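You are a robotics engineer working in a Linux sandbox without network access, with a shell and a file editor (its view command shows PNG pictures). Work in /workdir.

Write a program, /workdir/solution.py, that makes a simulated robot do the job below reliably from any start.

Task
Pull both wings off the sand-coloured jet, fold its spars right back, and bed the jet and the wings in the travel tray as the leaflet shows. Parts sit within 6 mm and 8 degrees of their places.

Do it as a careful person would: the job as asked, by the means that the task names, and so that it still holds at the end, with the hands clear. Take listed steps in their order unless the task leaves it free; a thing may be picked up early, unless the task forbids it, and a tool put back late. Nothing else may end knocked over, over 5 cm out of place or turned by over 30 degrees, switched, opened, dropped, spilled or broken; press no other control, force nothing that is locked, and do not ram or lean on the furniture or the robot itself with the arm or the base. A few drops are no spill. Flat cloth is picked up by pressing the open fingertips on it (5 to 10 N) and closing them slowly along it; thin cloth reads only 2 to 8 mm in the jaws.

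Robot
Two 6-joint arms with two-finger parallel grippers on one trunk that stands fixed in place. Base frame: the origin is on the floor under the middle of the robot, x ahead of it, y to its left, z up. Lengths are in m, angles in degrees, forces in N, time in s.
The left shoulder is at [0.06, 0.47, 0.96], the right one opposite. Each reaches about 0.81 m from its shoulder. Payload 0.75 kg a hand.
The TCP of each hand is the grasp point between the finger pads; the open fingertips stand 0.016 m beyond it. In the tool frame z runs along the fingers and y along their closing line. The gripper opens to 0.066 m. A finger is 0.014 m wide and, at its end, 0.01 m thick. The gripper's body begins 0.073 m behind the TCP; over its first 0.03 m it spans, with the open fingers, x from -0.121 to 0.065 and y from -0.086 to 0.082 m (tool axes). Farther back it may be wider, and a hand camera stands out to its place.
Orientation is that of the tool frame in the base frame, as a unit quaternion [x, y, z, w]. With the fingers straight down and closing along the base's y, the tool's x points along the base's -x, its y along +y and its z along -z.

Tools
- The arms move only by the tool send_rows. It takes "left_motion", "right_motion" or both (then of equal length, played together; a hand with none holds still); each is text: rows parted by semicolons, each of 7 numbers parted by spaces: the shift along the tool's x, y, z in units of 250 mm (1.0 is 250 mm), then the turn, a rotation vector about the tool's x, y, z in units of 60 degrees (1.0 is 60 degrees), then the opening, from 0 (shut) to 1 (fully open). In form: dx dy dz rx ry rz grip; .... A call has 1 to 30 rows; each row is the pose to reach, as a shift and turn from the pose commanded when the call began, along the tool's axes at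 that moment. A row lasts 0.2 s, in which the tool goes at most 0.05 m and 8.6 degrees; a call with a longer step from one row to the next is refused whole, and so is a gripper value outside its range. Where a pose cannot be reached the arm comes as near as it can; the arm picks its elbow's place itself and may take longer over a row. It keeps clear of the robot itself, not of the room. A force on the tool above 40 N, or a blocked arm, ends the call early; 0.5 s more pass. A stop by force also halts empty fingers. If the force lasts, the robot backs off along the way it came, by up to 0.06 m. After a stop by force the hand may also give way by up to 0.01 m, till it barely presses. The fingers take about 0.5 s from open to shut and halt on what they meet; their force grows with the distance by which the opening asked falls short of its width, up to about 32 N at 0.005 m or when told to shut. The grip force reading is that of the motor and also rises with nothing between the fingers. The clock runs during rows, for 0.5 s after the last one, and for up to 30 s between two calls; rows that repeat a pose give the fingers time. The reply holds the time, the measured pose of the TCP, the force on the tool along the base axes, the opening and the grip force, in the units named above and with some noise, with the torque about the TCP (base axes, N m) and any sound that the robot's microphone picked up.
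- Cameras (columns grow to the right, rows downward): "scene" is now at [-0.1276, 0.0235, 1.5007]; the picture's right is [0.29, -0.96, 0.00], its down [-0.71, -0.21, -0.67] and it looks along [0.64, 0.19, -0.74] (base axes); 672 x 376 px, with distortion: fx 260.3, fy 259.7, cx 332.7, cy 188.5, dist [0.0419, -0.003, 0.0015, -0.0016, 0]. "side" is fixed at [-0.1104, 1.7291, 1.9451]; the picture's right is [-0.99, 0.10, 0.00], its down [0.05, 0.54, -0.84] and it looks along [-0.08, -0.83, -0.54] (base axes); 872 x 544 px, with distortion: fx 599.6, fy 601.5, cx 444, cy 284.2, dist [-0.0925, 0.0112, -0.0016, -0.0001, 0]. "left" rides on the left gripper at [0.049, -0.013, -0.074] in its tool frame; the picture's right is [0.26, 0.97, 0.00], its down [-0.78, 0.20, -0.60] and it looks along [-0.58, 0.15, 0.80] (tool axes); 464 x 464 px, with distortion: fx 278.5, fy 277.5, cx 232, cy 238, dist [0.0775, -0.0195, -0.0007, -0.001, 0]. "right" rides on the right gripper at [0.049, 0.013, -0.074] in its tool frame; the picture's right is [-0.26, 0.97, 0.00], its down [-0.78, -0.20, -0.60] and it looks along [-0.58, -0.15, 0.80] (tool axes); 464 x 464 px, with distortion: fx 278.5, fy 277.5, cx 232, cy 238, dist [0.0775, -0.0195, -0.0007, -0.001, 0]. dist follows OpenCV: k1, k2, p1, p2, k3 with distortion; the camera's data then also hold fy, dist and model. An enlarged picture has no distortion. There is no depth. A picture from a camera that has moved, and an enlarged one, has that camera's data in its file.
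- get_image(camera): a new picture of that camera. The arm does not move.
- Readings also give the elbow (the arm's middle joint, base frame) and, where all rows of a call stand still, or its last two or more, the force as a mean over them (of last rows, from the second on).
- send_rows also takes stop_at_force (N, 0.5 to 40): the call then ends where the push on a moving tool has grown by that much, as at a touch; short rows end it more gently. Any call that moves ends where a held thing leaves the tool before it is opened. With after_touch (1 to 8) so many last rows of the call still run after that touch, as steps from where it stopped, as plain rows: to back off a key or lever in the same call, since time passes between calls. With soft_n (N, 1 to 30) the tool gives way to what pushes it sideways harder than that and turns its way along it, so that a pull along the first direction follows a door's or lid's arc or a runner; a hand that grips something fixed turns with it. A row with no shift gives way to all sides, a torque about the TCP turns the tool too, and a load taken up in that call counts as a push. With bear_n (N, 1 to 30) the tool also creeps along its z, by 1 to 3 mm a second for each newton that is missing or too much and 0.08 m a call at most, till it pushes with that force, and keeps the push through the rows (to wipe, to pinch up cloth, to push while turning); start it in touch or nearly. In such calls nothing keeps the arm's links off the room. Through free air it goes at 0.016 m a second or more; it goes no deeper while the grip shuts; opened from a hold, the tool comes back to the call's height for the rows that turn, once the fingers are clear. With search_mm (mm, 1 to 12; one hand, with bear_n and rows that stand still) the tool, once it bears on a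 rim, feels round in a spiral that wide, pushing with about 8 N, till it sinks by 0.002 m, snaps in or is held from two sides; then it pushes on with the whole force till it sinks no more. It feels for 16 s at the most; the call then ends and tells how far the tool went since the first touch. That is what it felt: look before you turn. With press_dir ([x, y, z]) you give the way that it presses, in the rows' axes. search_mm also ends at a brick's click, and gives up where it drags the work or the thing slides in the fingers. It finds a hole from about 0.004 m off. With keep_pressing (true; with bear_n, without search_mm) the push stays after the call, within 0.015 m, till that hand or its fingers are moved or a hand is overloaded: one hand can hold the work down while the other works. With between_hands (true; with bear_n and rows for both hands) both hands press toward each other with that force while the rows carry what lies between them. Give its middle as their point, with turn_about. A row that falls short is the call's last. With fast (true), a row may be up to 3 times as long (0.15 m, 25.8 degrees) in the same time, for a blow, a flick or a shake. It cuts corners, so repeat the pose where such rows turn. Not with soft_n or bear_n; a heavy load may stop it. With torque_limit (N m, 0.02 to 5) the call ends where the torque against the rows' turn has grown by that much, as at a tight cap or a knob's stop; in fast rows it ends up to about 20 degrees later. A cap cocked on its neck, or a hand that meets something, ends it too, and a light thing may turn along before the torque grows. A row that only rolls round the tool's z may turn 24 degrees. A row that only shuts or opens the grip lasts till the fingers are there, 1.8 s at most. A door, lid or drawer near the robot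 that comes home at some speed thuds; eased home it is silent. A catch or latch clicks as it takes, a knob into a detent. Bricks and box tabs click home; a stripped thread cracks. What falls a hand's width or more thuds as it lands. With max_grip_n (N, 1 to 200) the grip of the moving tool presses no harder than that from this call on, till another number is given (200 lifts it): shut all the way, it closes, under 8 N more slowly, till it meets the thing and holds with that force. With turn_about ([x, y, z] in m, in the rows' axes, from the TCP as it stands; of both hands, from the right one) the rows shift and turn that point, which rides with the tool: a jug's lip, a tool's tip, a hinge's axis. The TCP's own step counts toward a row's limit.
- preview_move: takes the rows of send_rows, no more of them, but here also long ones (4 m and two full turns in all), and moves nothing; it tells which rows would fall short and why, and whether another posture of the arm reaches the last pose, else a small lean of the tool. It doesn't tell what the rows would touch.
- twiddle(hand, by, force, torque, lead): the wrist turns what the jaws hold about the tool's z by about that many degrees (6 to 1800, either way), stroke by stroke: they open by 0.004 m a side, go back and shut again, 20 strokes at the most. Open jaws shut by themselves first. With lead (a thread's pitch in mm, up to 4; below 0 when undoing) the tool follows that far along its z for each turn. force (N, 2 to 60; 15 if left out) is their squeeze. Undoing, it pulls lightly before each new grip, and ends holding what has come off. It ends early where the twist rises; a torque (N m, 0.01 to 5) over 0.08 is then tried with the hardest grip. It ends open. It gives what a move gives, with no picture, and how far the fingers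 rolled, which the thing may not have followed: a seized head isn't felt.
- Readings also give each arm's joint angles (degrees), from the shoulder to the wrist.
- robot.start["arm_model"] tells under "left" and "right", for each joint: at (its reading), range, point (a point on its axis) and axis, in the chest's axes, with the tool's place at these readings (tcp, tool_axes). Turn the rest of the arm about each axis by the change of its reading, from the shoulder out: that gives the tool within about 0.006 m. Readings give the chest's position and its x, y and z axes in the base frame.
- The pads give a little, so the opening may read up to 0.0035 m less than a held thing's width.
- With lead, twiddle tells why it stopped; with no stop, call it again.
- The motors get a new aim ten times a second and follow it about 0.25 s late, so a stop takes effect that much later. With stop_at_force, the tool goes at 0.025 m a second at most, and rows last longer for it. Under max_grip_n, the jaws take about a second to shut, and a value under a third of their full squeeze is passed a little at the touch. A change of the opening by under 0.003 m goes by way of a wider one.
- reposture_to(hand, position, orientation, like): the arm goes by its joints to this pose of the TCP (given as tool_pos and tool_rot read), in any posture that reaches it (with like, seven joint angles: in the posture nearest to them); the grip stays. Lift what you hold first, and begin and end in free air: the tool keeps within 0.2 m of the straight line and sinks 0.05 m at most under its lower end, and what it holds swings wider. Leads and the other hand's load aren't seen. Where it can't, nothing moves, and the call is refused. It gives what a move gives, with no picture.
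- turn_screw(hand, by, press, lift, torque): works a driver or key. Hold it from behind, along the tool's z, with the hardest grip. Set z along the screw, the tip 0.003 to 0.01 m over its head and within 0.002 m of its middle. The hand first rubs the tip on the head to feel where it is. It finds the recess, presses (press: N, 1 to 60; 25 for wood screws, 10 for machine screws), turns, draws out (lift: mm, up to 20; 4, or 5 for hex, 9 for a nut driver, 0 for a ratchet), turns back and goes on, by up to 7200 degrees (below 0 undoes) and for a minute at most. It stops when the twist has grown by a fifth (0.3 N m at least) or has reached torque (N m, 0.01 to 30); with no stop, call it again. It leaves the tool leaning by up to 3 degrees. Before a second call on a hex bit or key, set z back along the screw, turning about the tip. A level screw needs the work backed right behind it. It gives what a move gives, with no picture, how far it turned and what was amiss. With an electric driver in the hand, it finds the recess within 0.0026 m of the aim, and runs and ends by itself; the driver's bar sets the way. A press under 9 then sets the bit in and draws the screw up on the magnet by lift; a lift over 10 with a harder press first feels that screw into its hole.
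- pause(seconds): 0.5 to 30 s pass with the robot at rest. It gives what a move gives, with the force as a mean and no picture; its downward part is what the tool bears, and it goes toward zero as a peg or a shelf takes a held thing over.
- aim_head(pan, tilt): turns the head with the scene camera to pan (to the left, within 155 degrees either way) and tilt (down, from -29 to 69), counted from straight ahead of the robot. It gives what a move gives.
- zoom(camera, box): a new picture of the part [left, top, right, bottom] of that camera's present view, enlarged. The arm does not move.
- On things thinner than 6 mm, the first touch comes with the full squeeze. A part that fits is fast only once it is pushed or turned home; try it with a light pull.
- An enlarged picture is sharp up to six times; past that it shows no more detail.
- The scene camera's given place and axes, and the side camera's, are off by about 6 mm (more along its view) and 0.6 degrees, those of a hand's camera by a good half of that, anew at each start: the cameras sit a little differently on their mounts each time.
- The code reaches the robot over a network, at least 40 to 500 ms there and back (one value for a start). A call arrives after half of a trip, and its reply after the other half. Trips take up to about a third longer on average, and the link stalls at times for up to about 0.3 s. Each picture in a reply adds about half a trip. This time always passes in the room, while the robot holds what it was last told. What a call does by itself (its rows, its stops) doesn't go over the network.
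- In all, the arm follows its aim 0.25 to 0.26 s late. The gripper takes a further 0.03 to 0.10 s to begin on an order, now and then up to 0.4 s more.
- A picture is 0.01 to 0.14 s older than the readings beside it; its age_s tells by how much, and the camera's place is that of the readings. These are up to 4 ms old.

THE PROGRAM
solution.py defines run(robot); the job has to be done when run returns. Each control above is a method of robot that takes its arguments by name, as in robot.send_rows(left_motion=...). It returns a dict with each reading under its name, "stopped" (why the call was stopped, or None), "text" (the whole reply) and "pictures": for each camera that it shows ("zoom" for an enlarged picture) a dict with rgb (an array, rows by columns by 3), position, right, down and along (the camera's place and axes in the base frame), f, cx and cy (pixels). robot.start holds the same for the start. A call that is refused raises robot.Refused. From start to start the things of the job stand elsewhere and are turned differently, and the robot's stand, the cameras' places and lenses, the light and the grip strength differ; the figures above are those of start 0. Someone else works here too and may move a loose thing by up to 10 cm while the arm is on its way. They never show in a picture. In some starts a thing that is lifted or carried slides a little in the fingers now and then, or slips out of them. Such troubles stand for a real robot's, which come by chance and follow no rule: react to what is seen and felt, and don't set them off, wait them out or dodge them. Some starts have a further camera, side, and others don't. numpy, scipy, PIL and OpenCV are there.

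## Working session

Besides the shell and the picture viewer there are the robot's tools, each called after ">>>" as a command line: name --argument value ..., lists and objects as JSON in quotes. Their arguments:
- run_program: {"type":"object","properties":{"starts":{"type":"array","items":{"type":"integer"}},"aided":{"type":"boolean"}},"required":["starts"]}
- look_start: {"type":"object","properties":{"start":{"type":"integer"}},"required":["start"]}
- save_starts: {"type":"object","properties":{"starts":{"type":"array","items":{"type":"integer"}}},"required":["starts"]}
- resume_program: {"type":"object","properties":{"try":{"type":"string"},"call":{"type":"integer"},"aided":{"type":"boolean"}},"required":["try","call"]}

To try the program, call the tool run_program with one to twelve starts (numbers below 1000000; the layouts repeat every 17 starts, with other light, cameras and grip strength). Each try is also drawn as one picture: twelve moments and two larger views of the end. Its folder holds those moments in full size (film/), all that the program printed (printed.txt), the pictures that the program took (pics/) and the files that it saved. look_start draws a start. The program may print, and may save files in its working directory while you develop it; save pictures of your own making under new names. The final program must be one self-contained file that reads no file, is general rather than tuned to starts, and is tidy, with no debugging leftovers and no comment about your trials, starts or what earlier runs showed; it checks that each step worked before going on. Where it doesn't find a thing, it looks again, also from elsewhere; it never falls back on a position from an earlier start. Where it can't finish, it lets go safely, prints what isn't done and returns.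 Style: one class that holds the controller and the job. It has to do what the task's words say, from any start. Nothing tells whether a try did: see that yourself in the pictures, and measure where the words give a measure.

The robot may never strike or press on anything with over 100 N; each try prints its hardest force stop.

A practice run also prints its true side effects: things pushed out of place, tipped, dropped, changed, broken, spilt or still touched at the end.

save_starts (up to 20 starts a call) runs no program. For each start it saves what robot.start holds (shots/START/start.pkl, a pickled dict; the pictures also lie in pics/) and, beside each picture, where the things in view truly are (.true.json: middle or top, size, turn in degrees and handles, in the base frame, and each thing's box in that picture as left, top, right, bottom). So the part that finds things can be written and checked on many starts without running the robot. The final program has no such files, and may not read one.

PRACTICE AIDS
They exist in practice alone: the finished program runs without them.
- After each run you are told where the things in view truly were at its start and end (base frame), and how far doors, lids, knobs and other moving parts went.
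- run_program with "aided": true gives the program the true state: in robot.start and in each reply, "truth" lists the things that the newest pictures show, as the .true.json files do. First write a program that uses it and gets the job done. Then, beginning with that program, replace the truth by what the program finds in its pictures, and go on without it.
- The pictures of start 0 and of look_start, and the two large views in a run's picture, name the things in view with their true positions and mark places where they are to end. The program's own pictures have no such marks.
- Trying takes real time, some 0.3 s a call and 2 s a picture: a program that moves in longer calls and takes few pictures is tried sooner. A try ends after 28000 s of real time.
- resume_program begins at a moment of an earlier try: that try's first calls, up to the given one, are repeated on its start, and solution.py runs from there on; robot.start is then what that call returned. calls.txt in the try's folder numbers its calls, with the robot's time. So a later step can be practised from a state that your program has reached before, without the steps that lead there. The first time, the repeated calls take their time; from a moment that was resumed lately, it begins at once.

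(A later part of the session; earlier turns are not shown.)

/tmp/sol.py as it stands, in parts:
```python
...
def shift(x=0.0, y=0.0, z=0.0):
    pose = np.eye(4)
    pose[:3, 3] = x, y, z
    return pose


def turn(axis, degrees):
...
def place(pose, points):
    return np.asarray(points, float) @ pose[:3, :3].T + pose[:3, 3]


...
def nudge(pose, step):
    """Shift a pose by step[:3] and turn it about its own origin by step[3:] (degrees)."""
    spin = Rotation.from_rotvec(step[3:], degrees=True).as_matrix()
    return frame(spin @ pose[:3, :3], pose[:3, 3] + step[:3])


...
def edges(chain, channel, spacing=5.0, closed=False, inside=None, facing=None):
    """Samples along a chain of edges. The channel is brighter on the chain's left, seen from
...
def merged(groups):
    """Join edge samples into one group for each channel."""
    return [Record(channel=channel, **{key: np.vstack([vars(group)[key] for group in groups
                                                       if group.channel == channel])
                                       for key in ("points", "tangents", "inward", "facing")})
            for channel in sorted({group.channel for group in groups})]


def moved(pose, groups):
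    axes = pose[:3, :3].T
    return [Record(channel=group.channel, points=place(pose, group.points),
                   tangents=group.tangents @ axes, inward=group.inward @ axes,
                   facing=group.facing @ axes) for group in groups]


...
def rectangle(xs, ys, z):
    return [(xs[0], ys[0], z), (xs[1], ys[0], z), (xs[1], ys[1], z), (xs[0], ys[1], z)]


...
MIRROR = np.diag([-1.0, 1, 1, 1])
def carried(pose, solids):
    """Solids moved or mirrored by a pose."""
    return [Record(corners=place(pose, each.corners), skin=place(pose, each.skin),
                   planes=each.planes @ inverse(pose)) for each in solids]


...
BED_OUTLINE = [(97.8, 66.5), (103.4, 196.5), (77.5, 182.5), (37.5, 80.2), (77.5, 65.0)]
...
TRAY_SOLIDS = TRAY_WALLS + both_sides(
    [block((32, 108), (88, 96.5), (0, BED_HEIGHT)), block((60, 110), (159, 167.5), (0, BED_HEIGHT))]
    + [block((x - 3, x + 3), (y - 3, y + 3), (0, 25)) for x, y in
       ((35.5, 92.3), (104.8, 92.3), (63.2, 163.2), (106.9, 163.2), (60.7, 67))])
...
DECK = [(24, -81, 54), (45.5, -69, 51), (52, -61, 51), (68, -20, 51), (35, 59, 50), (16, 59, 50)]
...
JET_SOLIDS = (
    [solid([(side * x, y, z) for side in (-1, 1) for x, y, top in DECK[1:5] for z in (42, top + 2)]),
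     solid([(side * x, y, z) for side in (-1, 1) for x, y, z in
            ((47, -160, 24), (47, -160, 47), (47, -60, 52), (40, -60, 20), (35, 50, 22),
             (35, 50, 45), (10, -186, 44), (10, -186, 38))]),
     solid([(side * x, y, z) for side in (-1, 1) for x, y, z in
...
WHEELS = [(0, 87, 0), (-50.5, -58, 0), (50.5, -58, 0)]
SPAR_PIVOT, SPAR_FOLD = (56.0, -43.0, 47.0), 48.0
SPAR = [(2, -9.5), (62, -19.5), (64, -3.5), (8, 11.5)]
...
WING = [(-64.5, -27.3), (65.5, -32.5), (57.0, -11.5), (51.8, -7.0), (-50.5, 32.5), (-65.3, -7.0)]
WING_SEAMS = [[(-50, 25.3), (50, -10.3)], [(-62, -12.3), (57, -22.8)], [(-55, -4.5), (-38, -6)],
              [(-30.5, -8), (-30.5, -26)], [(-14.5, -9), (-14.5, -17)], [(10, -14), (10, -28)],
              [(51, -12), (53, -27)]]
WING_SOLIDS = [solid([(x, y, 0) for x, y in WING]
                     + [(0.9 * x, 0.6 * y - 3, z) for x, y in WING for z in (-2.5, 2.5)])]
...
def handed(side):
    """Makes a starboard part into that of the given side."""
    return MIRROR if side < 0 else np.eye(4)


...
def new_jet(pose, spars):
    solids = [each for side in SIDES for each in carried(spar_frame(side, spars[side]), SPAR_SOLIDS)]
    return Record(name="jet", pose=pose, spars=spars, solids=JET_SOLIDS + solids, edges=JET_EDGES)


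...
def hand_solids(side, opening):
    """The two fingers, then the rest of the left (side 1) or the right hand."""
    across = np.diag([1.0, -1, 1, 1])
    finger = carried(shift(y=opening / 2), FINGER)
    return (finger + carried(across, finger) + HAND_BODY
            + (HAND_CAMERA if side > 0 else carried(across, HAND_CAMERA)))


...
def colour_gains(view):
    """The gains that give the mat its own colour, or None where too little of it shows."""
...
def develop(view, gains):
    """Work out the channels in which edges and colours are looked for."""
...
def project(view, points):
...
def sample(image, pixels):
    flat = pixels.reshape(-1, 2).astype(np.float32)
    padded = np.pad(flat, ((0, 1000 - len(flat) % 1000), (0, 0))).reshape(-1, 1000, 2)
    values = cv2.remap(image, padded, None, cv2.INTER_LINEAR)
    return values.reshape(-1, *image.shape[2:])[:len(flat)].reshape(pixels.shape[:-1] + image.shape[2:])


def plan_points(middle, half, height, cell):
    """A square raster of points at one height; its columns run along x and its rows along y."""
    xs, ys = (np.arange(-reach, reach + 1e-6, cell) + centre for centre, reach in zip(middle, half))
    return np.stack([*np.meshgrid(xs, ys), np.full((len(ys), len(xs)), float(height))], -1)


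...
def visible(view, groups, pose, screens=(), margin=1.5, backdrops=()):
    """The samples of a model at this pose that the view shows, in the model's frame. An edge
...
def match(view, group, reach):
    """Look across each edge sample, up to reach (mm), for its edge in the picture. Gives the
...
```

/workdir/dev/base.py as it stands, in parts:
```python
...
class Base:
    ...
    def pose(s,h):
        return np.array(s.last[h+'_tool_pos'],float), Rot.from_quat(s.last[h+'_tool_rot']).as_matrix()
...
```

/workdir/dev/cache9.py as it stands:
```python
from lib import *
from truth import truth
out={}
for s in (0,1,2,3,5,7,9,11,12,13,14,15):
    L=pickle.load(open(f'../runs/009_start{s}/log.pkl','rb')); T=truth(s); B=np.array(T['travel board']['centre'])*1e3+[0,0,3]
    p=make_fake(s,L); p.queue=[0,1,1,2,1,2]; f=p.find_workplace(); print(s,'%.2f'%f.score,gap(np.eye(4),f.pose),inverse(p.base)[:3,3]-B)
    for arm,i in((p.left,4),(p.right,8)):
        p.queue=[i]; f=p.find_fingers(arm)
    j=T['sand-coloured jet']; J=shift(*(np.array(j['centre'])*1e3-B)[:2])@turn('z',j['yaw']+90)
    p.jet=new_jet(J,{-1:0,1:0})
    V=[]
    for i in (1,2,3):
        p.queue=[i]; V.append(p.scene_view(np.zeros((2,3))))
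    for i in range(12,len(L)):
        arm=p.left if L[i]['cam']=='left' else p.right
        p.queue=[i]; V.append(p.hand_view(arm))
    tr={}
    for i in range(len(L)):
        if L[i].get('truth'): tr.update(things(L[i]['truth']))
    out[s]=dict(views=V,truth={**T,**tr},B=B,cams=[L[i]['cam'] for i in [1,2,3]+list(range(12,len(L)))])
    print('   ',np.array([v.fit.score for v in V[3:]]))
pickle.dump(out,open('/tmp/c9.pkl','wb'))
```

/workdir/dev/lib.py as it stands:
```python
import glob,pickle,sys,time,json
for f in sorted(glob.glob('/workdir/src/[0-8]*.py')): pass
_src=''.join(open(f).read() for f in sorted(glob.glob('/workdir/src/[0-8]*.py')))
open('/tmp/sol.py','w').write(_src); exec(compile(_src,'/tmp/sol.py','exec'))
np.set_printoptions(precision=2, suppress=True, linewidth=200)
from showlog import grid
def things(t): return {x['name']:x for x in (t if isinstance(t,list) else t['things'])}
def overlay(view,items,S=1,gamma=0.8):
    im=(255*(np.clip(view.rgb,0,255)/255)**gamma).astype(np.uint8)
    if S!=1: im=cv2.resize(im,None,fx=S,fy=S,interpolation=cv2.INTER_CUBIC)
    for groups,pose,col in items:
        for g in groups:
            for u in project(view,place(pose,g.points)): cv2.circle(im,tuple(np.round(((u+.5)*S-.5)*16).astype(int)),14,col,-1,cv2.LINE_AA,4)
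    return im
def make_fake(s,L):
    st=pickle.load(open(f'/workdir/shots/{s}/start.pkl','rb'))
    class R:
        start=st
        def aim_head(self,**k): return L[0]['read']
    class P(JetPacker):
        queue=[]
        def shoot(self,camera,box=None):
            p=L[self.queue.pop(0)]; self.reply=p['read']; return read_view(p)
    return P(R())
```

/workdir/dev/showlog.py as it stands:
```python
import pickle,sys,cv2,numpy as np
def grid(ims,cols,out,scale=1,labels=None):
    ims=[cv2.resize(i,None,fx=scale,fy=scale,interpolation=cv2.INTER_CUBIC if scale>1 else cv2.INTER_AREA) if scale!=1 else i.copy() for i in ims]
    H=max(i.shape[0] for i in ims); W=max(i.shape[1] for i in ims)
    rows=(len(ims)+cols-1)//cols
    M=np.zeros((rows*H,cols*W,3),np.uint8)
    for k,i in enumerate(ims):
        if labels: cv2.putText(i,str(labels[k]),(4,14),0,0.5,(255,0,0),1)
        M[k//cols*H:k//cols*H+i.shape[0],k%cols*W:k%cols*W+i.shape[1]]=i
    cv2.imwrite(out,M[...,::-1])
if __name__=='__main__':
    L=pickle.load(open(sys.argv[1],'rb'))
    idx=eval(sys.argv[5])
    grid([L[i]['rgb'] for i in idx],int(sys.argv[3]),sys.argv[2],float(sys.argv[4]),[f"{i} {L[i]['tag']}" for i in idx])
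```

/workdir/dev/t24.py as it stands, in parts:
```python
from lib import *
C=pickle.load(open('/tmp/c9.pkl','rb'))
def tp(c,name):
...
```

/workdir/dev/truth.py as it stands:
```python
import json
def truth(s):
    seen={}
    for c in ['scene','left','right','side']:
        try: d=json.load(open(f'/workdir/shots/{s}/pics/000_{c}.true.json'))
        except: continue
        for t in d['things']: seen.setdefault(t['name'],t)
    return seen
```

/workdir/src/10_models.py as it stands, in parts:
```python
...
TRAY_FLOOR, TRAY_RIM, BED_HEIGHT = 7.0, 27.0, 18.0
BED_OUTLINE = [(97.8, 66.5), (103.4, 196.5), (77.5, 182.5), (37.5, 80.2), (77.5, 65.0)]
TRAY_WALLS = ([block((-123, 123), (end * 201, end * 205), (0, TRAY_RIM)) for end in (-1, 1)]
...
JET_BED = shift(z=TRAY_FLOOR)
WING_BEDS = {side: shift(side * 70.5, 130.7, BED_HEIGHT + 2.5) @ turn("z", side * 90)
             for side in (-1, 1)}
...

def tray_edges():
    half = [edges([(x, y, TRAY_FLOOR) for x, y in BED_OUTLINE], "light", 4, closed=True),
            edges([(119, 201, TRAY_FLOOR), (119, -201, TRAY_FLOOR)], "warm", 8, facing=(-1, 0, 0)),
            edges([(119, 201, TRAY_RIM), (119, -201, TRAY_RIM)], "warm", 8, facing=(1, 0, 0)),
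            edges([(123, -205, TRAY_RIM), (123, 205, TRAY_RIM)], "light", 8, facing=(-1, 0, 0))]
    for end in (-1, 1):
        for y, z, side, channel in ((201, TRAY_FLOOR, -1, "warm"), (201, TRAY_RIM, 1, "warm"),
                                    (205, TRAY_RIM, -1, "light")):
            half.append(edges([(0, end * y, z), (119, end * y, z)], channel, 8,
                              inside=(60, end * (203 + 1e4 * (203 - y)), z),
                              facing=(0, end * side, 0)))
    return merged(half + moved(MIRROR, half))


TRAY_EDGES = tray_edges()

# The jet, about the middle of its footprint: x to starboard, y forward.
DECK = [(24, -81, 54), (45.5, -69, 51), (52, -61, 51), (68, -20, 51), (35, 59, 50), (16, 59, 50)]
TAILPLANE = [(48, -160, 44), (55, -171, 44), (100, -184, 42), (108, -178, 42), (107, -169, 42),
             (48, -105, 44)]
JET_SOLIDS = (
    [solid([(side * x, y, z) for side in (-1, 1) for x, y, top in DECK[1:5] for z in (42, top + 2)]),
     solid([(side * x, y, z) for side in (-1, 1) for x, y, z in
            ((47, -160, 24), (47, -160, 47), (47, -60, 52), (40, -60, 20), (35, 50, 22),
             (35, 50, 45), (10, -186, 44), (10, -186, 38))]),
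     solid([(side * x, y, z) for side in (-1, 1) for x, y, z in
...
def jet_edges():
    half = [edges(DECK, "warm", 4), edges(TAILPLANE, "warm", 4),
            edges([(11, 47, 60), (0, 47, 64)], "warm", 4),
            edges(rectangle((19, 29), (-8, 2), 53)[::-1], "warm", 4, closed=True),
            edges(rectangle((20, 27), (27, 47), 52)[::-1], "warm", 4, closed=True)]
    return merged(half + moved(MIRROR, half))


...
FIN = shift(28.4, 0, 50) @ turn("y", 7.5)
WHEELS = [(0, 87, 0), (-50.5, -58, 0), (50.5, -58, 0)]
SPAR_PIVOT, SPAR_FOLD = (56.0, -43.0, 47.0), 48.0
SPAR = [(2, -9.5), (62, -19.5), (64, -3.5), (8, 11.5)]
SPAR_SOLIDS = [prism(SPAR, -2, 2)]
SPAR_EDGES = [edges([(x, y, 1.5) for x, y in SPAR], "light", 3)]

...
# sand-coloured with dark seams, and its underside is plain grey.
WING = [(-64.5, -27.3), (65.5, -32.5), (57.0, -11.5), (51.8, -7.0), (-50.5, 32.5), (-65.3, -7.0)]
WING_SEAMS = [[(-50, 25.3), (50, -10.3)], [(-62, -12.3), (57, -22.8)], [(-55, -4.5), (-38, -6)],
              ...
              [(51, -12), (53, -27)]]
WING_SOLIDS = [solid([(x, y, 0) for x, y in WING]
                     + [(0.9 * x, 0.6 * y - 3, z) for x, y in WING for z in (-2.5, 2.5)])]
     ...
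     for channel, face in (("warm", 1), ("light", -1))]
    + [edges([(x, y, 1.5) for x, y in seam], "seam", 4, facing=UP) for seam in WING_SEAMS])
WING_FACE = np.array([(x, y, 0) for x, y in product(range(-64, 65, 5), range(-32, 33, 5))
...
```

View /workdir/v/a.png

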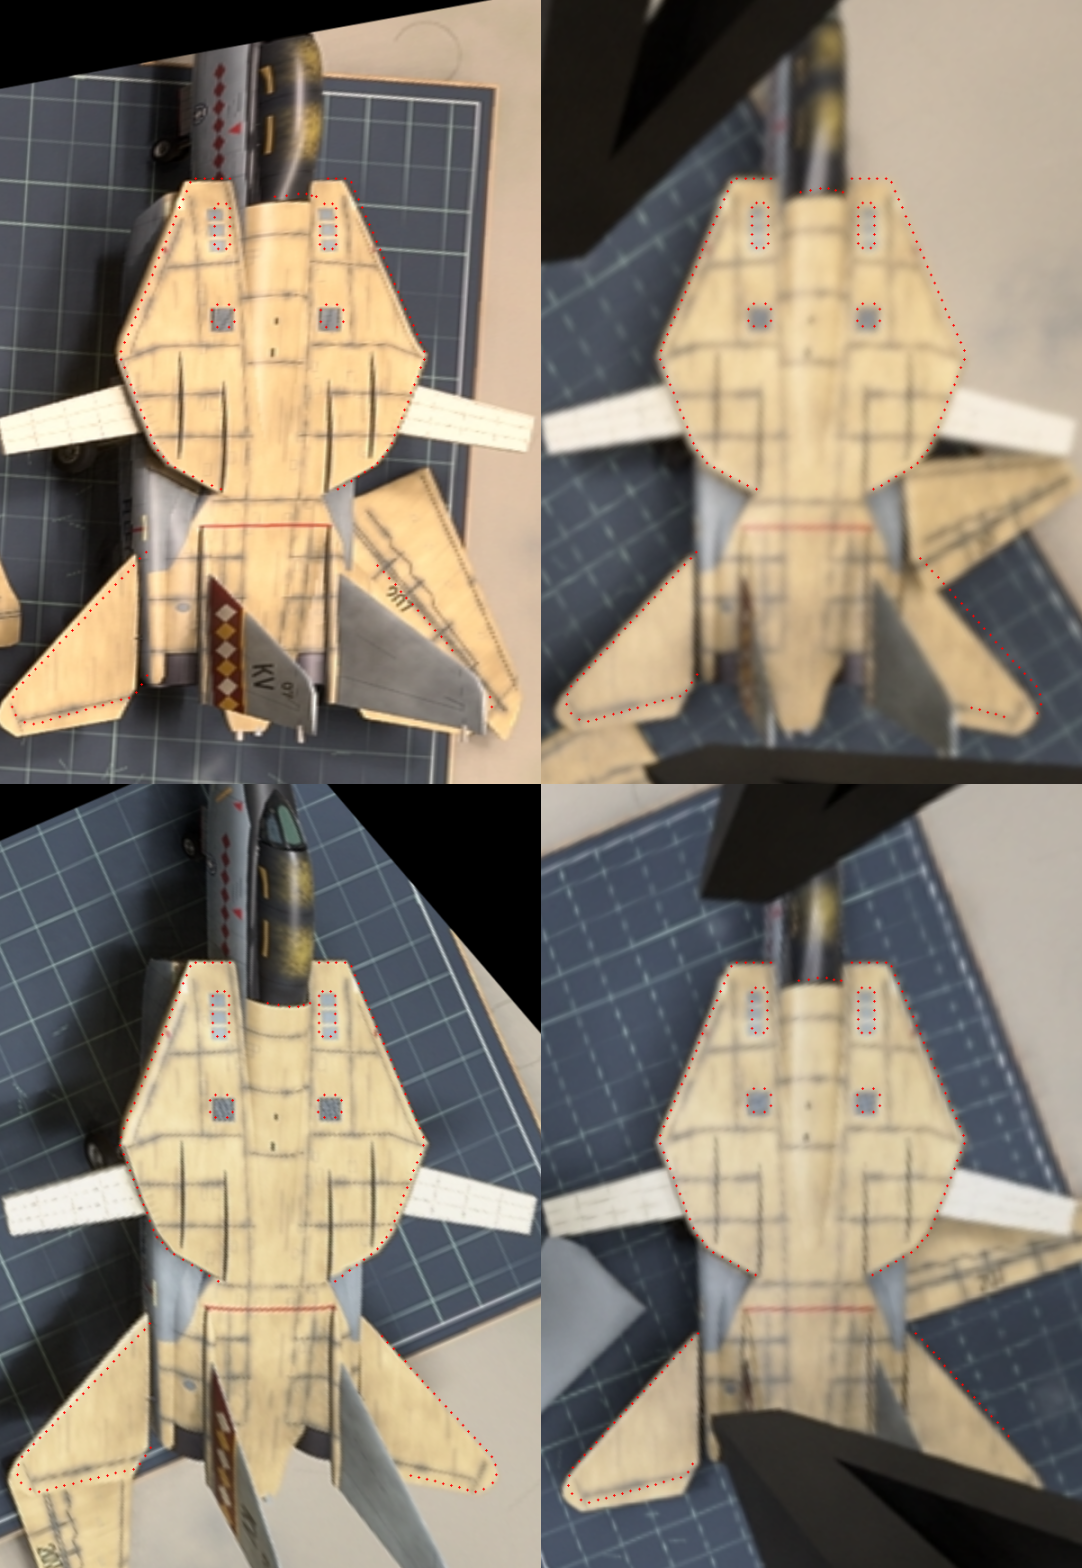

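```bash
cd /workdir/dev && cat > bundle.py <<'EOF'
from lib import *
from scipy.optimize import least_squares
from scipy.sparse import lil_matrix
def bundle(chains, scenes, solids, mirror=True, reaches=(6,4,3,2,2), free=(.5,.5,.5,.2,.2,.4), screens_of=None, vs=4.0):
    """chains: list of (verts, channel, kwargs); scenes: list of dict(pose, views, screens)"""
    X=np.vstack([c[0] for c in chains]).astype(float); X0=X.copy(); off=np.cumsum([0]+[len(c[0]) for c in chains])
    D=np.zeros((len(scenes),6))
    for reach in reaches:
        rows=[]; stat={}
        for si,sc in enumerate(scenes):
            P=nudge(sc['pose'],D[si])
            for v in sc['views']:
                for ci,(vv,ch,kw) in enumerate(chains):
                    n=len(vv)
                    for k in range(n-1+bool(kw.get('closed'))):
                        i,j=off[ci]+k,off[ci]+(k+1)%n
                        for m in((1,-1) if mirror else (sc.get('side',1),)):
                            g=moved(handed(m),[edges([X[i],X[j]],ch,3,inside=kw.get('inside'),facing=kw.get('facing'))])
                            g=visible(v,g,P,sc.get('screens',[])+([(P,solids)] if solids else []),0,sc.get('back',()))
                            if not g: continue
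                            pl,st,gr=match(v,moved(P,g)[0],reach)
                            t=np.linalg.norm(g[0].points*[m,1,1]-X[i],axis=1)/np.linalg.norm(X[j]-X[i])
                            stat.setdefault((ci,k),[]).extend(st)
                            for a in np.where(st>0.3)[0]: rows.append((si,i,j,t[a],m,*pl[a],*v.pose[:3,3],st[a]/np.hypot(.4,.6*gr[a])))
        R=np.array(rows); si,i,j=R[:,:3].T.astype(int); t,m=R[:,3],R[:,4]; pl=R[:,5:8]; eye=R[:,8:11]; w=R[:,11]
        nX=X.size; N=nX+D.size
        for it in range(5):
            Ps=np.array([nudge(sc['pose'],d) for sc,d in zip(scenes,D)])
            L=(X[i]*(1-t[:,None])+X[j]*t[:,None]); L[:,0]*=m
            Wd=np.einsum('nij,nj->ni',Ps[si,:3,:3],L); r=((Wd+Ps[si,:3,3]-eye)*pl).sum(1)
            ww=w/(1+(r/(reach/3))**2)*0.3
            lp=np.einsum('nji,nj->ni',Ps[si,:3,:3],pl); lp[:,0]*=m
            J=np.zeros((len(r),N)); ar=np.arange(len(r))
            for a in range(3): J[ar,3*i+a]+=lp[:,a]*(1-t); J[ar,3*j+a]+=lp[:,a]*t
            G=np.c_[pl,np.radians(np.cross(Wd,pl))]
            for a in range(6): J[ar,nX+6*si+a]=G[:,a]
            J*=ww[:,None]; pr=np.r_[np.full(nX,1/vs**2),np.tile(1/np.square(free),len(scenes))]
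            x=np.r_[(X-X0).ravel(),D.ravel()]; d=-np.linalg.solve(J.T@J+np.diag(pr),J.T@(r*ww)+pr*x)
            X+=d[:nX].reshape(-1,3); D+=d[nX:].reshape(-1,6)
        print(reach,len(r),'med',np.median(np.abs(r)))
    for ci,c in enumerate(chains):
        print(c[1],[tuple(np.round(p,1).tolist()) for p in X[off[ci]:off[ci+1]]],[f'{np.mean(stat[k]):.2f}/{np.median(np.abs(r[i==off[ci]+k[1]])) if (i==off[ci]+k[1]).any() else 9:.2f}' for k in sorted(stat) if k[0]==ci])
    print('pose resid rms',np.sqrt((D**2).mean(0)),'mean',D.mean(0))
    return X,D
C=pickle.load(open('/tmp/c9.pkl','rb'))
def tp(c,name):
    t=[v for k,v in c['truth'].items() if name in k][0]; p=np.array(t['centre'])*1e3-c['B']
    if name=='jet': p[2]-=50
    return shift(*p)@turn('z',t['yaw']+90),t['tilt']
def logviews(path):
    out=[]
    for p in pickle.load(open(path,'rb')):
        v=Record(rgb=p['rgb'].astype(np.float32),screens=[],size=np.array(p['rgb'].shape[1::-1]),pose=p['pose'],focus=p['focus'],middle=p['middle'],bend=p['bend'])
        if p['tool'] is not None: v.screens=[(p['tool'],hand_solids(1,round(1000*p['read']['left_width']))[:2])]
        g=colour_gains(v); develop(v,np.ones(3) if g is None else g)
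        out.append((p['tag'],v,dict(truth=p['truth'],B=np.array(p['truth']['travel board']['centre'])*1e3+[0,0,3])))
    return out
EOF
cat > t25.py <<'EOF'
from bundle import *
scenes=[]
for s,c in C.items():
    J,t=tp(c,'jet')
    if t==0 and s!=7: scenes.append(dict(pose=J,views=c['views'][1:],back=[(tp(c,n)[0],carried(handed(sd),WING_SOLIDS)) for n,sd in(('port wing',-1),('starboard wing',1))]))
for d in sorted(glob.glob('../runs/017*'))+['../runs/018_start21']:
    for tag,v,c in logviews(d+'/log.pkl'):
        if tag.startswith('pre') and tp(c,'jet')[1]==0: scenes.append(dict(pose=tp(c,'jet')[0],views=[v]))
print(len(scenes))
chains=[(DECK,'warm',{}),([(50,-160,37),(55,-171,36),(100,-186,33),(109,-180,33),(107,-169,33),(50,-105,37)],'warm',{}),
 ([(11,47,60),(0,47,64)],'warm',{}),(rectangle((19,29),(-8,2),53)[::-1],'warm',dict(closed=True)),(rectangle((20,27),(27,47),52)[::-1],'warm',dict(closed=True)),
 ([(42,-20,53),(42,-62,53)],'seam',{}),([(21,-38,55),(22,-76,54)],'seam',{}),([(17,21,53),(46,21,51)],'seam',{}),([(17,-17,54),(56,-17,52)],'seam',{}),
 ([(24,-36,54),(57,-36,52)],'seam',{}),([(24,-55,54),(50,-55,52)],'seam',{}),([(0,-94.5,52),(26,-94.5,50)],'seam',{}),
 ([(42,-112,44),(27,-85,50)],'warm',{}),([(8,-182,42),(16,-155,44)],'warm',{}),([(14,-108,49),(40,-108,45)],'seam',{})]
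fins=[s for s in JET_SOLIDS if s.corners[:,2].max()>65]
bundle(chains,scenes,fins+JET_SOLIDS[:1])
EOF
time python3 t25.py
```

```text
41
6 21435 med 0.2465009469207331
4 20855 med 0.22228711793223965
3 20504 med 0.21482022029334047
2 20204 med 0.2048632127866412
2 20261 med 0.20385800330302573
warm [(23.8, -80.7, 51.6), (46.0, -67.8, 51.8), (52.3, -59.9, 52.6), (68.5, -19.1, 49.5), (35.7, 58.9, 47.9), (15.9, 58.8, 48.7)] ['0.95/0.19', '0.97/0.31', '0.96/0.44', '0.96/0.24', '0.97/0.20']
warm [(47.5, -159.8, 37.7), (47.8, -167.8, 37.3), (99.9, -190.1, 36.7), (111.1, -181.7, 37.4), (108.5, -172.7, 37.3), (48.9, -106.1, 37.2)] ['0.99/0.20', '0.46/0.77', '0.95/0.38', '0.94/0.24', '0.94/0.15']
warm [(10.7, 45.5, 58.6), (-0.6, 45.4, 61.0)] ['0.97/0.20']
warm [(18.8, 0.9, 53.0), (28.5, 1.0, 52.9), (28.8, -9.7, 52.9), (18.7, -9.7, 53.0)] ['0.98/0.18', '0.98/0.18', '0.99/0.17', '0.98/0.16']
warm [(21.4, 45.7, 50.8), (28.1, 45.7, 50.6), (28.1, 25.9, 52.1), (21.2, 26.0, 52.2)] ['0.94/0.17', '0.98/0.15', '0.98/0.19', '0.98/0.19']
seam [(42.4, -20.1, 53.1), (42.3, -62.1, 52.7)] ['0.93/0.15']
seam [(23.2, -38.1, 53.3), (23.2, -76.1, 52.5)] ['0.95/0.17']
seam [(17.0, 21.4, 52.5), (45.9, 19.3, 51.5)] ['0.61/0.14']
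seam [(17.0, -15.4, 53.1), (56.0, -16.1, 52.3)] ['0.64/0.17']
seam [(24.0, -37.0, 52.8), (57.0, -37.8, 52.2)] ['0.87/0.21']
seam [(24.0, -55.9, 52.8), (50.0, -55.8, 52.2)] ['0.83/0.20']
seam [(-0.1, -95.1, 49.8), (26.0, -95.1, 49.0)] ['0.95/0.16']
warm [(39.3, -113.3, 46.1), (27.4, -84.8, 47.5)] ['0.98/0.29']
warm [(9.1, -182.3, 40.1), (17.1, -155.5, 43.0)] ['0.93/0.37']
seam [(14.0, -109.2, 48.6), (40.1, -109.0, 47.3)] ['0.73/0.30']
pose resid rms [0.35 0.26 0.19 0.06 0.09 0.29] mean [-0.26  0.17 -0.   -0.03 -0.07 -0.09]
real	1m20.246s
user	1m20.856s
sys	0m1.582s
```

```bash
cd /workdir/dev && cat > t26.py <<'EOF'
from bundle import *
scenes=[]
for s,c in C.items():
    J,t=tp(c,'jet')
    if t==0 and s!=7: scenes.append(dict(pose=J,views=c['views'][1:],back=[(tp(c,n)[0],carried(handed(sd),WING_SOLIDS)) for n,sd in(('port wing',-1),('starboard wing',1))]))
for d in sorted(glob.glob('../runs/017*'))[:2]:
    for tag,v,c in logviews(d+'/log.pkl'):
        if tag.startswith('pre') and tp(c,'jet')[1]==0: scenes.append(dict(pose=tp(c,'jet')[0],views=[v]))
chains=[([(23.8, -80.7, 51.6), (46.0, -67.8, 51.8), (52.3, -59.9, 52.6), (68.5, -19.1, 49.5), (35.7, 58.9, 47.9), (15.9, 58.8, 48.7)],'warm',{}),
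 ([(48.5,-166,37),(55,-177,37),(101,-190,37),(111.1, -181.7, 37.4), (108.5, -172.7, 37.3), (48.9, -106.1, 37.2)],'warm',{}),
 ([(42.4, -20.1, 53.1), (42.3, -62.1, 52.7)],'seam',{}),([(-0.1, -95.1, 49.8), (26.0, -95.1, 49.0)],'seam',{}),
 ([tuple(place(shift(*SPAR_PIVOT),(x,y,1.5))) for x,y in [(8,-10.5)]+SPAR[1:3]+[(14,10)]],'light',{})]
fins=[s for s in JET_SOLIDS if s.corners[:,2].max()>65]
bundle(chains,scenes,fins+JET_SOLIDS[:1],reaches=(4,3,2))
print('wing')
scenes=[]
for s,c in C.items():
  for n,sd in(('port wing',-1),('starboard wing',1)):
    W,t=tp(c,n); J=tp(c,'jet')[0]; js=[(J,new_jet(J,{-1:0,1:0}).solids)]
    if t==0: scenes.append(dict(pose=shift(z=-.5)@W,side=sd,views=c['views'][1:],screens=js))
for tag,v,c in logviews('../runs/018_start4/log.pkl'):
    if tag[0]=='w': scenes.append(dict(pose=shift(z=-.5)@tp(c,'port wing')[0],side=-1,views=[v]))
chains=[([(x,y,0) for x,y in WING],'warm',dict(closed=True))]+[([(x,y,1.5) for x,y in s],'seam',{}) for s in WING_SEAMS]
bundle(chains,scenes,None,False,(3,2,1.5),(.5,.5,.1,.1,.1,.4))
print('tray')
scenes=[dict(pose=shift(-20,-215),views=[v for v,k in zip(c['views'],c['cams']) if k=='right']+c['views'][:1]) for c in C.values()]
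F=7
chains=[([(x,y,F) for x,y in BED_OUTLINE],'light',dict(closed=True)),
 ([(119,201,F),(119,-201,F)],'warm',dict(facing=(-1,0,0))),([(119,201,27),(119,-201,27)],'warm',dict(facing=(1,0,0))),([(123,-205,27),(123,205,27)],'light',dict(facing=(-1,0,0)))]
for end in(-1,1):
  for y,z,side,ch in((201,F,-1,'warm'),(201,27,1,'warm'),(205,27,-1,'light')): chains.append(([(0,end*y,z),(119,end*y,z)],ch,dict(inside=(60,end*(203+1e4*(203-y)),z),facing=(0,end*side,0))))
bundle(chains,scenes,TRAY_SOLIDS,True,(3,2,2),(.3,.3,.1,.05,.05,.1))
EOF
time python3 t26.py; python3 - <<'EOF'
import sys; sys.path.insert(0,'/workdir/dev')
from lib import *
C=pickle.load(open('/tmp/c9.pkl','rb')); ims=[]
for s in (14,):
  for v in C[s]['views'][-2:]:
    T=shift(-20,-215); P=plan_points((0,0),(135,215),13,0.45)[::-1]
    im=sample(v.rgb,project(v,place(T,P))); im=(255*(np.clip(im,0,255)/255)**.7).astype(np.uint8).copy()
    for q in WHEELS: cv2.circle(im,(int(round((q[0]+135)/.45)),int(round((215-q[1])/.45))),2,(255,0,0),-1)
    ims.append(im[:720])
grid(ims,2,'../v/a.png')
EOF
```

```text
4 11585 med 0.23288785741436868
3 11575 med 0.2200698045865579
2 11458 med 0.21362994865661733
warm [(23.9, -80.8, 51.4), (46.2, -67.8, 51.7), (52.9, -58.7, 52.4), (68.5, -19.2, 49.4), (35.8, 58.7, 47.6), (15.9, 58.8, 48.6)] ['0.95/0.23', '0.97/0.28', '0.96/0.54', '0.95/0.24', '0.97/0.24']
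warm [(47.7, -166.5, 37.2), (55.1, -180.8, 37.2), (102.1, -189.0, 37.2), (111.0, -181.6, 37.3), (108.8, -173.3, 37.4), (49.0, -106.1, 37.2)] ['0.96/0.27', '0.95/0.13', '0.96/0.29', '0.95/0.24', '0.97/0.18']
seam [(42.3, -20.1, 52.9), (42.3, -62.2, 52.6)] ['0.92/0.17']
seam [(-0.1, -95.2, 49.8), (26.0, -95.3, 48.9)] ['0.95/0.17']
light [(63.8, -54.9, 48.4), (115.8, -63.1, 48.4), (119.2, -47.1, 48.2), (69.9, -33.5, 48.2)] ['0.95/0.18', '0.91/0.25', '0.94/0.24']
pose resid rms [0.3  0.2  0.14 0.04 0.09 0.31] mean [-0.2   0.16 -0.   -0.02 -0.08 -0.14]
wing
3 7795 med 0.22456353544209762
2 7919 med 0.2282187265336404
1.5 7813 med 0.24314150324548578
warm [(-66.8, -27.4, 0.5), (68.4, -32.7, 0.3), (59.3, -12.7, -0.2), (51.1, -6.7, -1.2), (-52.0, 33.6, -0.2), (-67.2, -9.0, 1.3)] ['0.96/0.17', '0.91/0.43', '0.96/0.27', '0.96/0.32', '0.98/0.20', '0.99/0.18']
seam [(-50.0, 25.5, 0.7), (49.6, -11.0, 0.7)] ['0.55/0.19']
seam [(-62.0, -12.1, 0.9), (56.9, -22.7, 1.7)] ['0.88/0.31']
seam [(-55.0, -4.2, 2.1), (-38.0, -5.3, 2.6)] ['0.78/0.20']
seam [(-31.8, -8.0, 1.2), (-31.8, -25.8, -0.3)] ['0.74/0.16']
seam [(-15.4, -8.9, 1.5), (-16.0, -16.9, 1.3)] ['0.95/0.18']
seam [(8.0, -14.1, 1.4), (8.7, -27.9, 0.1)] ['0.75/0.31']
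seam [(49.8, -12.2, 0.8), (52.3, -27.1, 0.7)] ['0.72/0.29']
pose resid rms [0.18 0.53 0.01 0.   0.   0.14] mean [-0.01  0.46 -0.    0.   -0.    0.02]
tray
3 18229 med 0.21103082121373973
2 15493 med 0.17443854190807428
2 17540 med 0.18857220285074305
light [(98.0, 66.8, 6.7), (103.3, 197.6, 6.6), (77.6, 183.1, 6.4), (37.0, 80.0, 6.5), (77.8, 64.9, 5.0)] ['0.99/0.12', '1.00/0.17', '1.00/0.17', '1.00/0.23', '1.00/0.24']
warm [(119.3, 200.9, 5.5), (117.5, -201.0, 7.9)] ['1.00/0.17']
warm [(119.0, 201.0, 27.0), (119.0, -201.0, 27.0)] ['0.00/9.00']
light [(124.7, -205.3, 22.0), (128.1, 204.6, 14.7)] ['0.97/0.26']
warm [(0.0, -201.0, 7.0), (119.0, -201.4, 6.6)] ['0.99/0.20']
warm [(0.0, -201.0, 27.0), (119.0, -201.0, 27.0)] []
light [(0.0, -205.0, 27.0), (119.0, -205.0, 27.0)] ['0.00/9.00']
warm [(0.0, 199.9, 6.4), (119.0, 199.8, 6.4)] ['0.93/0.19']
warm [(0.0, 200.6, 22.3), (119.0, 200.9, 22.9)] ['0.98/0.29']
light [(0.0, 202.9, 25.4), (119.0, 202.6, 26.0)] ['1.00/0.13']
pose resid rms [0.13 0.07 0.03 0.01 0.01 0.03] mean [ 0.05 -0.   -0.   -0.   -0.   -0.  ]
real	0m41.266s
user	0m42.475s
sys	0m1.330s
```

View /workdir/v/a.png

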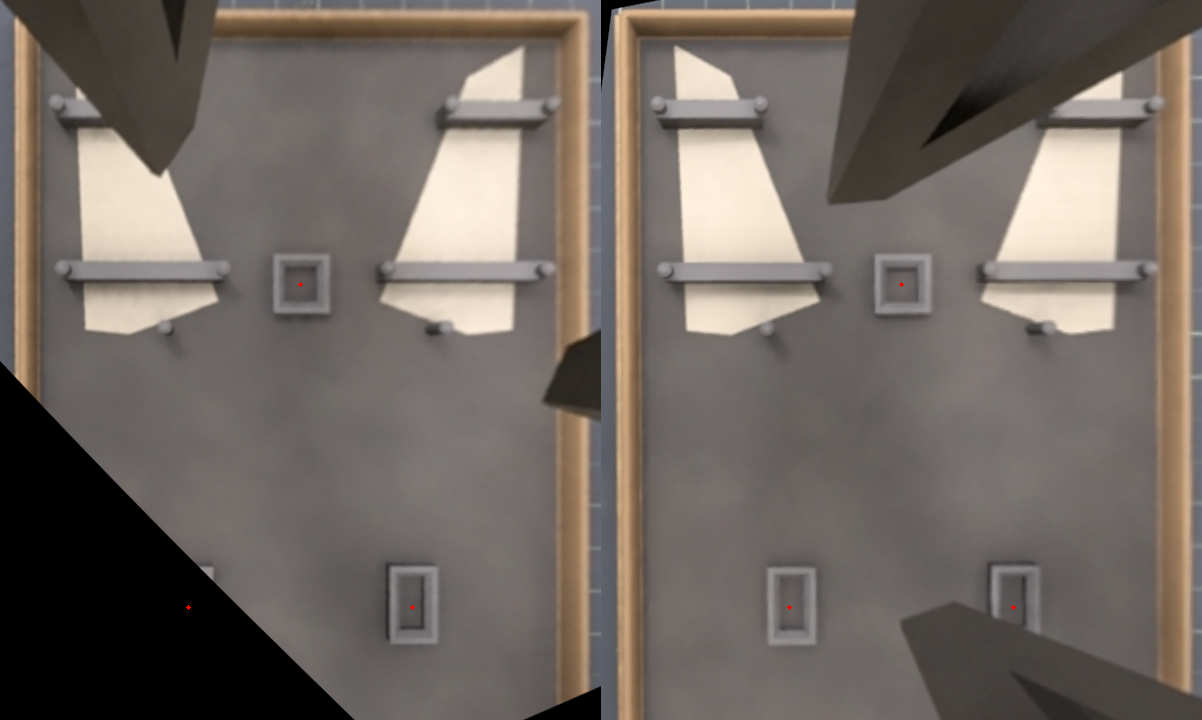

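```bash
cd /workdir && python3 - <<'EOF'
p='src/10_models.py'; s=open(p).read()
a=s.index('DECK = ['); b=s.index('JET_SOLIDS = (')
s=s[:a]+'''DECK = [(23.8, -80.7, 51.5), (46.1, -67.8, 51.8), (52.6, -59.3, 52.4), (68.5, -19.1, 49.5),
        (35.7, 58.8, 47.8), (15.9, 58.8, 48.6)]
TAILPLANE = [(x, y, 37.3) for x, y in ((47.7, -166.5), (55.1, -180.8), (102.1, -189), (111, -181.6),
                                       (108.7, -173), (49, -106.1))]
JET_PATCHES = [[(10.7, 45.5, 58.6), (0, 45.4, 61)], [(39.3, -113.3, 46.1), (27.4, -84.8, 47.5)],
               [(9.1, -182.3, 40.1), (17.1, -155.5, 43)],
               [(18.8, 1, 53), (28.6, 1, 53), (28.6, -9.7, 53), (18.8, -9.7, 53), (18.8, 1, 53)],
               [(21.3, 45.7, 50.7), (28.1, 45.7, 50.7), (28.1, 26, 52.1), (21.3, 26, 52.1),
                (21.3, 45.7, 50.7)]]
JET_SEAMS = [[(42.3, -20, 53), (42.3, -62, 52.7)], [(23.2, -38, 53.3), (23.2, -76, 52.5)],
             [(24, -37, 52.8), (57, -37.8, 52.2)], [(24, -55.9, 52.8), (50, -55.8, 52.2)],
             [(0, -95.1, 49.8), (26, -95.1, 49)]]
'''+s[b:]
s=s.replace("for x, y, top in DECK[1:5] for z in (42, top + 2)]","for x, y, top in DECK[1:5] for z in (42, top + 1)]")
s=s.replace('''((47, -160, 24), (47, -160, 47), (47, -60, 52), (40, -60, 20), (35, 50, 22),
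             (35, 50, 45), (10, -186, 44), (10, -186, 38))''','''((46, -165, 20), (46, -165, 40), (46, -60, 47), (14, -60, 54), (40, -60, 20),
             (35, 50, 22), (35, 50, 45), (9, -186, 40), (9, -186, 36))''')
a=s.index('    half = [edges(DECK'); b=s.index('    return merged(half + moved(MIRROR, half))\n\n\nJET_EDGES')
s=s[:a]+'''    half = ([edges(chain, "warm", 4) for chain in (DECK, TAILPLANE, *JET_PATCHES)]
            + [edges(seam, "seam", 5) for seam in JET_SEAMS])
'''+s[b:]
s=s.replace("SPAR = [(2, -9.5), (62, -19.5), (64, -3.5), (8, 11.5)]","SPAR = [(2, -10.9), (59.8, -20.1), (63.2, -4.1), (8, 11.1)]").replace("(x, y, 1.5) for x, y in SPAR]","(x, y, 1.3) for x, y in SPAR]")
s=s.replace("BED_OUTLINE = [(97.8, 66.5), (103.4, 196.5), (77.5, 182.5), (37.5, 80.2), (77.5, 65.0)]","BED_OUTLINE = [(98, 66.8), (103.3, 197.6), (77.6, 183.1), (37, 80), (77.8, 64.9)]")
a=s.index('def tray_edges'); b=s.index('TRAY_EDGES =')
s=s[:a]+'''def tray_edges():
    def on_floor(outline):
        return [(x, y, 6.5) for x, y in outline]
    half = [edges(on_floor(BED_OUTLINE), "light", 4, closed=True),
            edges(on_floor([(118.7, 200), (118.7, -200)]), "warm", 6, facing=(-1, 0, 0)),
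            edges(on_floor([(0, 200), (118, 200)]), "warm", 6, facing=(0, -1, 0)),
            edges(on_floor([(118, -201), (0, -201)]), "warm", 6, facing=(0, 1, 0)),
            edges([(0, -57 + 17.5, 14), (1, -57 + 17.5, 14)], "light", 6)][:4]
    half += [edges(rectangle((39.7, 61.3), (-74.5, -39.5), 14), "light", 5, closed=True),
             edges([(0, 73.5, 14), (12.7, 73.5, 14), (12.7, 100.5, 14), (0, 100.5, 14)], "light", 5),
             edges([(40, 88.3, BED_HEIGHT), (100, 88.3, BED_HEIGHT)], "dark", 6)]
    return merged(half + moved(MIRROR, half))


'''+s[b:]
open(p,'w').write(s)
EOF
cd dev; cat > t27.py <<'EOF'
from bundle import *
for s,c in C.items():
    W,t=tp(c,'port wing'); J=tp(c,'jet')[0]; js=[(J,new_jet(J,{-1:0,1:0}).solids)]
    if t: continue
    W=shift(z=-.5)@W; o=f'{s}'
    for v in c['views'][1:]:
        r=[]
        for a,b in(((68.4,-32.7),(59.3,-12.7)),((-52,33.6),(-67.2,-9))):
            g=visible(v,moved(MIRROR,[edges([(*a,0),(*b,0)],'warm',2)]),W,js)
            if not g: break
            g=moved(W,g)[0]; pl,st,gr=match(v,g,4); r.append(np.median(((g.points-v.pose[:3,3])*pl).sum(1)/(g.inward*pl).sum(1)))
        o+=f' {np.array(r)}'
    print(o)
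scenes=[dict(pose=shift(-20,-215),views=[v for v,k in zip(c['views'],c['cams']) if k=='right']+c['views'][:1]) for c in C.values()]
chains=[(rectangle((39.7, 61.3), (-74.5, -39.5), 14),'light',dict(closed=True)),([(0, 73.5, 14), (12.7, 73.5, 14), (12.7, 100.5, 14), (0, 100.5, 14)],'light',{}),([(40, 88.3, 18), (100, 88.3, 18)],'dark',{}),
 ([(123,-205,27),(123,205,27)],'warm',dict(facing=(-1,0,0))),([(119,205,27),(0,205,27)],'warm',dict(facing=(0,-1,0)))]
bundle(chains,scenes,TRAY_SOLIDS,True,(3,2,2),(.1,.1,.1,.05,.05,.1),vs=2)
EOF
python3 t27.py
```

```text
0 [0.77 0.38] [] [ 0.6  -0.12] [ 0.88 -0.24] [] []
1 [-1.85  0.32] [] [ 0.31 -1.68] [-2.01 -1.71] [] []
2 [0.51 1.  ] []
5 [0.58 0.54] [] [1.04 0.08] [1.48 0.14] [] []
7 [1.33 0.17] [] [] [ 1.79 -0.07] [] []
9 [1.   0.69] []
11 [-0.15  1.19] [] [] []
13 [0.66 0.23] [] [ 0.69 -0.95] [-0.62 -0.09] [] []
14 [0.4  0.15] [] [ 0.39 -0.58] [-0.28 -0.07] [] []
3 8903 med 0.3395132665887246
2 6471 med 0.2939012334769302
2 6909 med 0.3256594782238835
light [(39.4, -74.0, 13.6), (61.5, -73.9, 13.4), (61.6, -39.5, 13.2), (39.5, -39.3, 13.7)] ['0.95/0.44', '0.99/0.24', '1.00/0.55', '1.00/0.36']
light [(0.0, 73.9, 13.1), (12.7, 74.0, 13.5), (12.7, 100.4, 13.6), (0.0, 100.6, 13.0)] ['0.99/0.28', '0.99/0.33', '0.98/0.30']
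dark [(40.0, 86.2, 17.4), (100.0, 86.2, 17.4)] ['0.80/0.34']
warm [(123.6, -205.0, 25.8), (125.2, 205.0, 25.9)] ['0.44/0.58']
warm [(119.0, 202.8, 25.7), (0.0, 202.8, 25.6)] ['1.00/0.13']
pose resid rms [0.03 0.02 0.01 0.   0.   0.02] mean [ 0.01 -0.   -0.   -0.   -0.    0.  ]
```

```bash
cd /workdir && python3 - <<'EOF'
p='src/10_models.py'; s=open(p).read()
a=s.index('            edges([(0, -57 + 17.5'); b=s.index('    return merged(half + moved(MIRROR, half))\n\n\nTRAY_EDGES')
s=s[:a]+'''            edges([(119, 202.8, 25.7), (0, 202.8, 25.7)], "warm", 6, facing=(0, -1, 0)),
            edges(rectangle((39.5, 61.5), (-74, -39.4), 13.5), "light", 5, closed=True),
            edges([(0, 74, 13.5), (12.7, 74, 13.5), (12.7, 100.5, 13.5), (0, 100.5, 13.5)], "light", 5)]
'''+s[b:]
a=s.index('WING = [('); b=s.index('WING_SOLIDS =')
s=s[:a]+'''WING = [(-66.6, -27.3), (67.8, -32.6), (58.8, -12.7), (51.1, -6.9), (-51.8, 33.3), (-67.0, -9.0)]
WING_SEAMS = [[(-50, 25.5), (49.6, -11)], [(-62, -12.1), (57, -22.7)], [(-55, -4.2), (-38, -5.3)],
              [(-31.8, -8), (-31.8, -26)], [(-15.4, -9), (-16, -17)], [(8, -14), (8.7, -28)],
              [(49.8, -12), (52.3, -27)]]
'''+s[b:]
s=s.replace('edges([(x, y, 1.5) for x, y in seam]','edges([(x, y, 1.2) for x, y in seam]').replace("side * 70.5, 130.7","side * 70.4, 131.2").replace("WHEELS = [(0, 87, 0), (-50.5, -58, 0), (50.5, -58, 0)]","WHEELS = [(0, 87, 0), (-50.5, -57, 0), (50.5, -57, 0)]")
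open(p,'w').write(s)
EOF
cd dev; python3 cache9.py >/dev/null; python3 t23.py | grep -v "^      [0-9]" | cut -c1-150 | sed 's/np.float64//g' | grep -v "port wing worth 2"; python3 t23.py 1 | sed 's/np.float64//g' | grep -v "port wing worth [4-9]"
```

```text
0 1 jet 0.93 [ 0.2 -0.  -0.4 -0.  -0.2  0.3] {-1: (0.0), 1: (-1.0)} 1.1s
      starboard wing worth 1.23 score 0.78 False [ 53.6   7.5 -40.3] yaw 1/0 tilt 6/3 up
1 1 jet 0.87 [  0.6 -19.7  -0.1  -0.1  -0.2  -0. ] {-1: (-0.5), 1: (0.0)} 0.7s
      starboard wing worth 1.50 score 0.81 False [ -7.3 -20.7   8.6] yaw 2/2 tilt 8/8 up
2 1 jet 0.94 [-0.1 -0.3 -0.2 -0.  -0.3 -0.6] {-1: (0.0), 1: (0.0)} 0.7s
      starboard wing worth 1.75 score 0.79 True [ 1.1  0.1 -0.5] yaw 1/1 tilt 0/0 up
3 1 jet 0.82 [-0.6  0.1 -0.1 -0.1 -0.3 -0.2] {-1: (0.0), 1: (0.0)} 0.7s
      starboard wing worth 1.60 score 0.74 True [ 1.8  0.7 -0.5] yaw 3/3 tilt 0/0 up
      port wing worth 0.95 score 0.79 False [ 7.6  1.1 -9.7] yaw 1/0 tilt 4/13 up
5 1 jet 0.91 [ 0.5  0.2  0.1 -0.2 -0.2  0.2] {-1: (-0.5), 1: (0.0)} 1.0s
      starboard wing worth 1.73 score 0.79 False [-1.   0.1  2.7] yaw -0/0 tilt 7/7 up
7 1 jet 0.93 [-0.9  0.2  0.2 -0.1 -0.4 -0.3] {-1: (0.0), 1: (0.5)} 1.0s
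      starboard wing worth 1.90 score 0.76 False [ 4.3  6.8 51. ] yaw -9/119 tilt 10/180 up
9 1 jet 0.91 [-0.7 -0.5  0.8 -0.2 -0.6 -0.1] {-1: (0.5), 1: (-1.0)} 0.8s
      starboard wing worth 1.39 score 0.68 True [ 1.7  1.5 -0.5] yaw -42/-42 tilt 0/0 up
11 1 jet 0.91 [ 0.3  0.  -0.5  0.1 -0.1 -0.2] {-1: (-0.5), 1: (0.0)} 0.9s
      starboard wing worth 1.00 score 0.99 True [-239.    -0.2  -41.5] yaw -179/0 tilt 0/3 DOWN
12 1 jet 0.96 [ 0.1  0.1 -0.9  0.  -0.2  0.2] {-1: (0.0), 1: (-0.5)} 0.7s
      starboard wing worth 1.98 score 0.89 True [ 1.5 -0.1 -0.5] yaw -0/0 tilt 0/0 up
13 1 jet 0.95 [-5.7 -1.9  2.2 -1.7  3.4 -0.3] {-1: (0.0), 1: (-0.5)} 0.9s
      starboard wing worth 1.75 score 0.86 False [-10.6  -1.2  10.9] yaw 10/10 tilt 22/22 up
14 1 jet 0.97 [ 0.   0.7 -0.6  0.  -0.1 -0.3] {-1: (0.0), 1: (-1.0)} 0.8s
      starboard wing worth 0.63 score 0.38 False [-54.5  20.   28. ] yaw 103/-7 tilt 16/24 up
15 1 jet 0.88 [-0.5  0.6 -0.1  0.2 -0.3  0.4] {-1: (-0.5), 1: (3.0)} 1.1s
      starboard wing worth 1.99 score 0.80 False [-0.1  0.1  1.3] yaw 7/8 tilt 11/12 up
      port wing worth 1.23 score 0.85 False [ 15.4   1.  -20.6] yaw 17/17 tilt 5/3 up
0 3 jet 0.90 [-0.3  0.4 -0.1  0.1 -0.2  0.4] {-1: (-0.5), 1: (-0.5)} 1.3s
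      starboard wing worth 3.19 score 0.73 False [1.4 0.2 0.2] yaw -0/0 tilt 3/3 up
      5.2s 9Traceback (most recent call last):
  File "/workdir/dev/t23.py", line 13, in <module>
    print(s,len(V),'jet %.2f'%p.jet.score,gap(J,p.jet.pose),p.jet.spars,'%.1fs'%(t1-t)); p.find_wings(V)
                              ^^^^^^^^^^^
AttributeError: 'NoneType' object has no attribute 'score'
```

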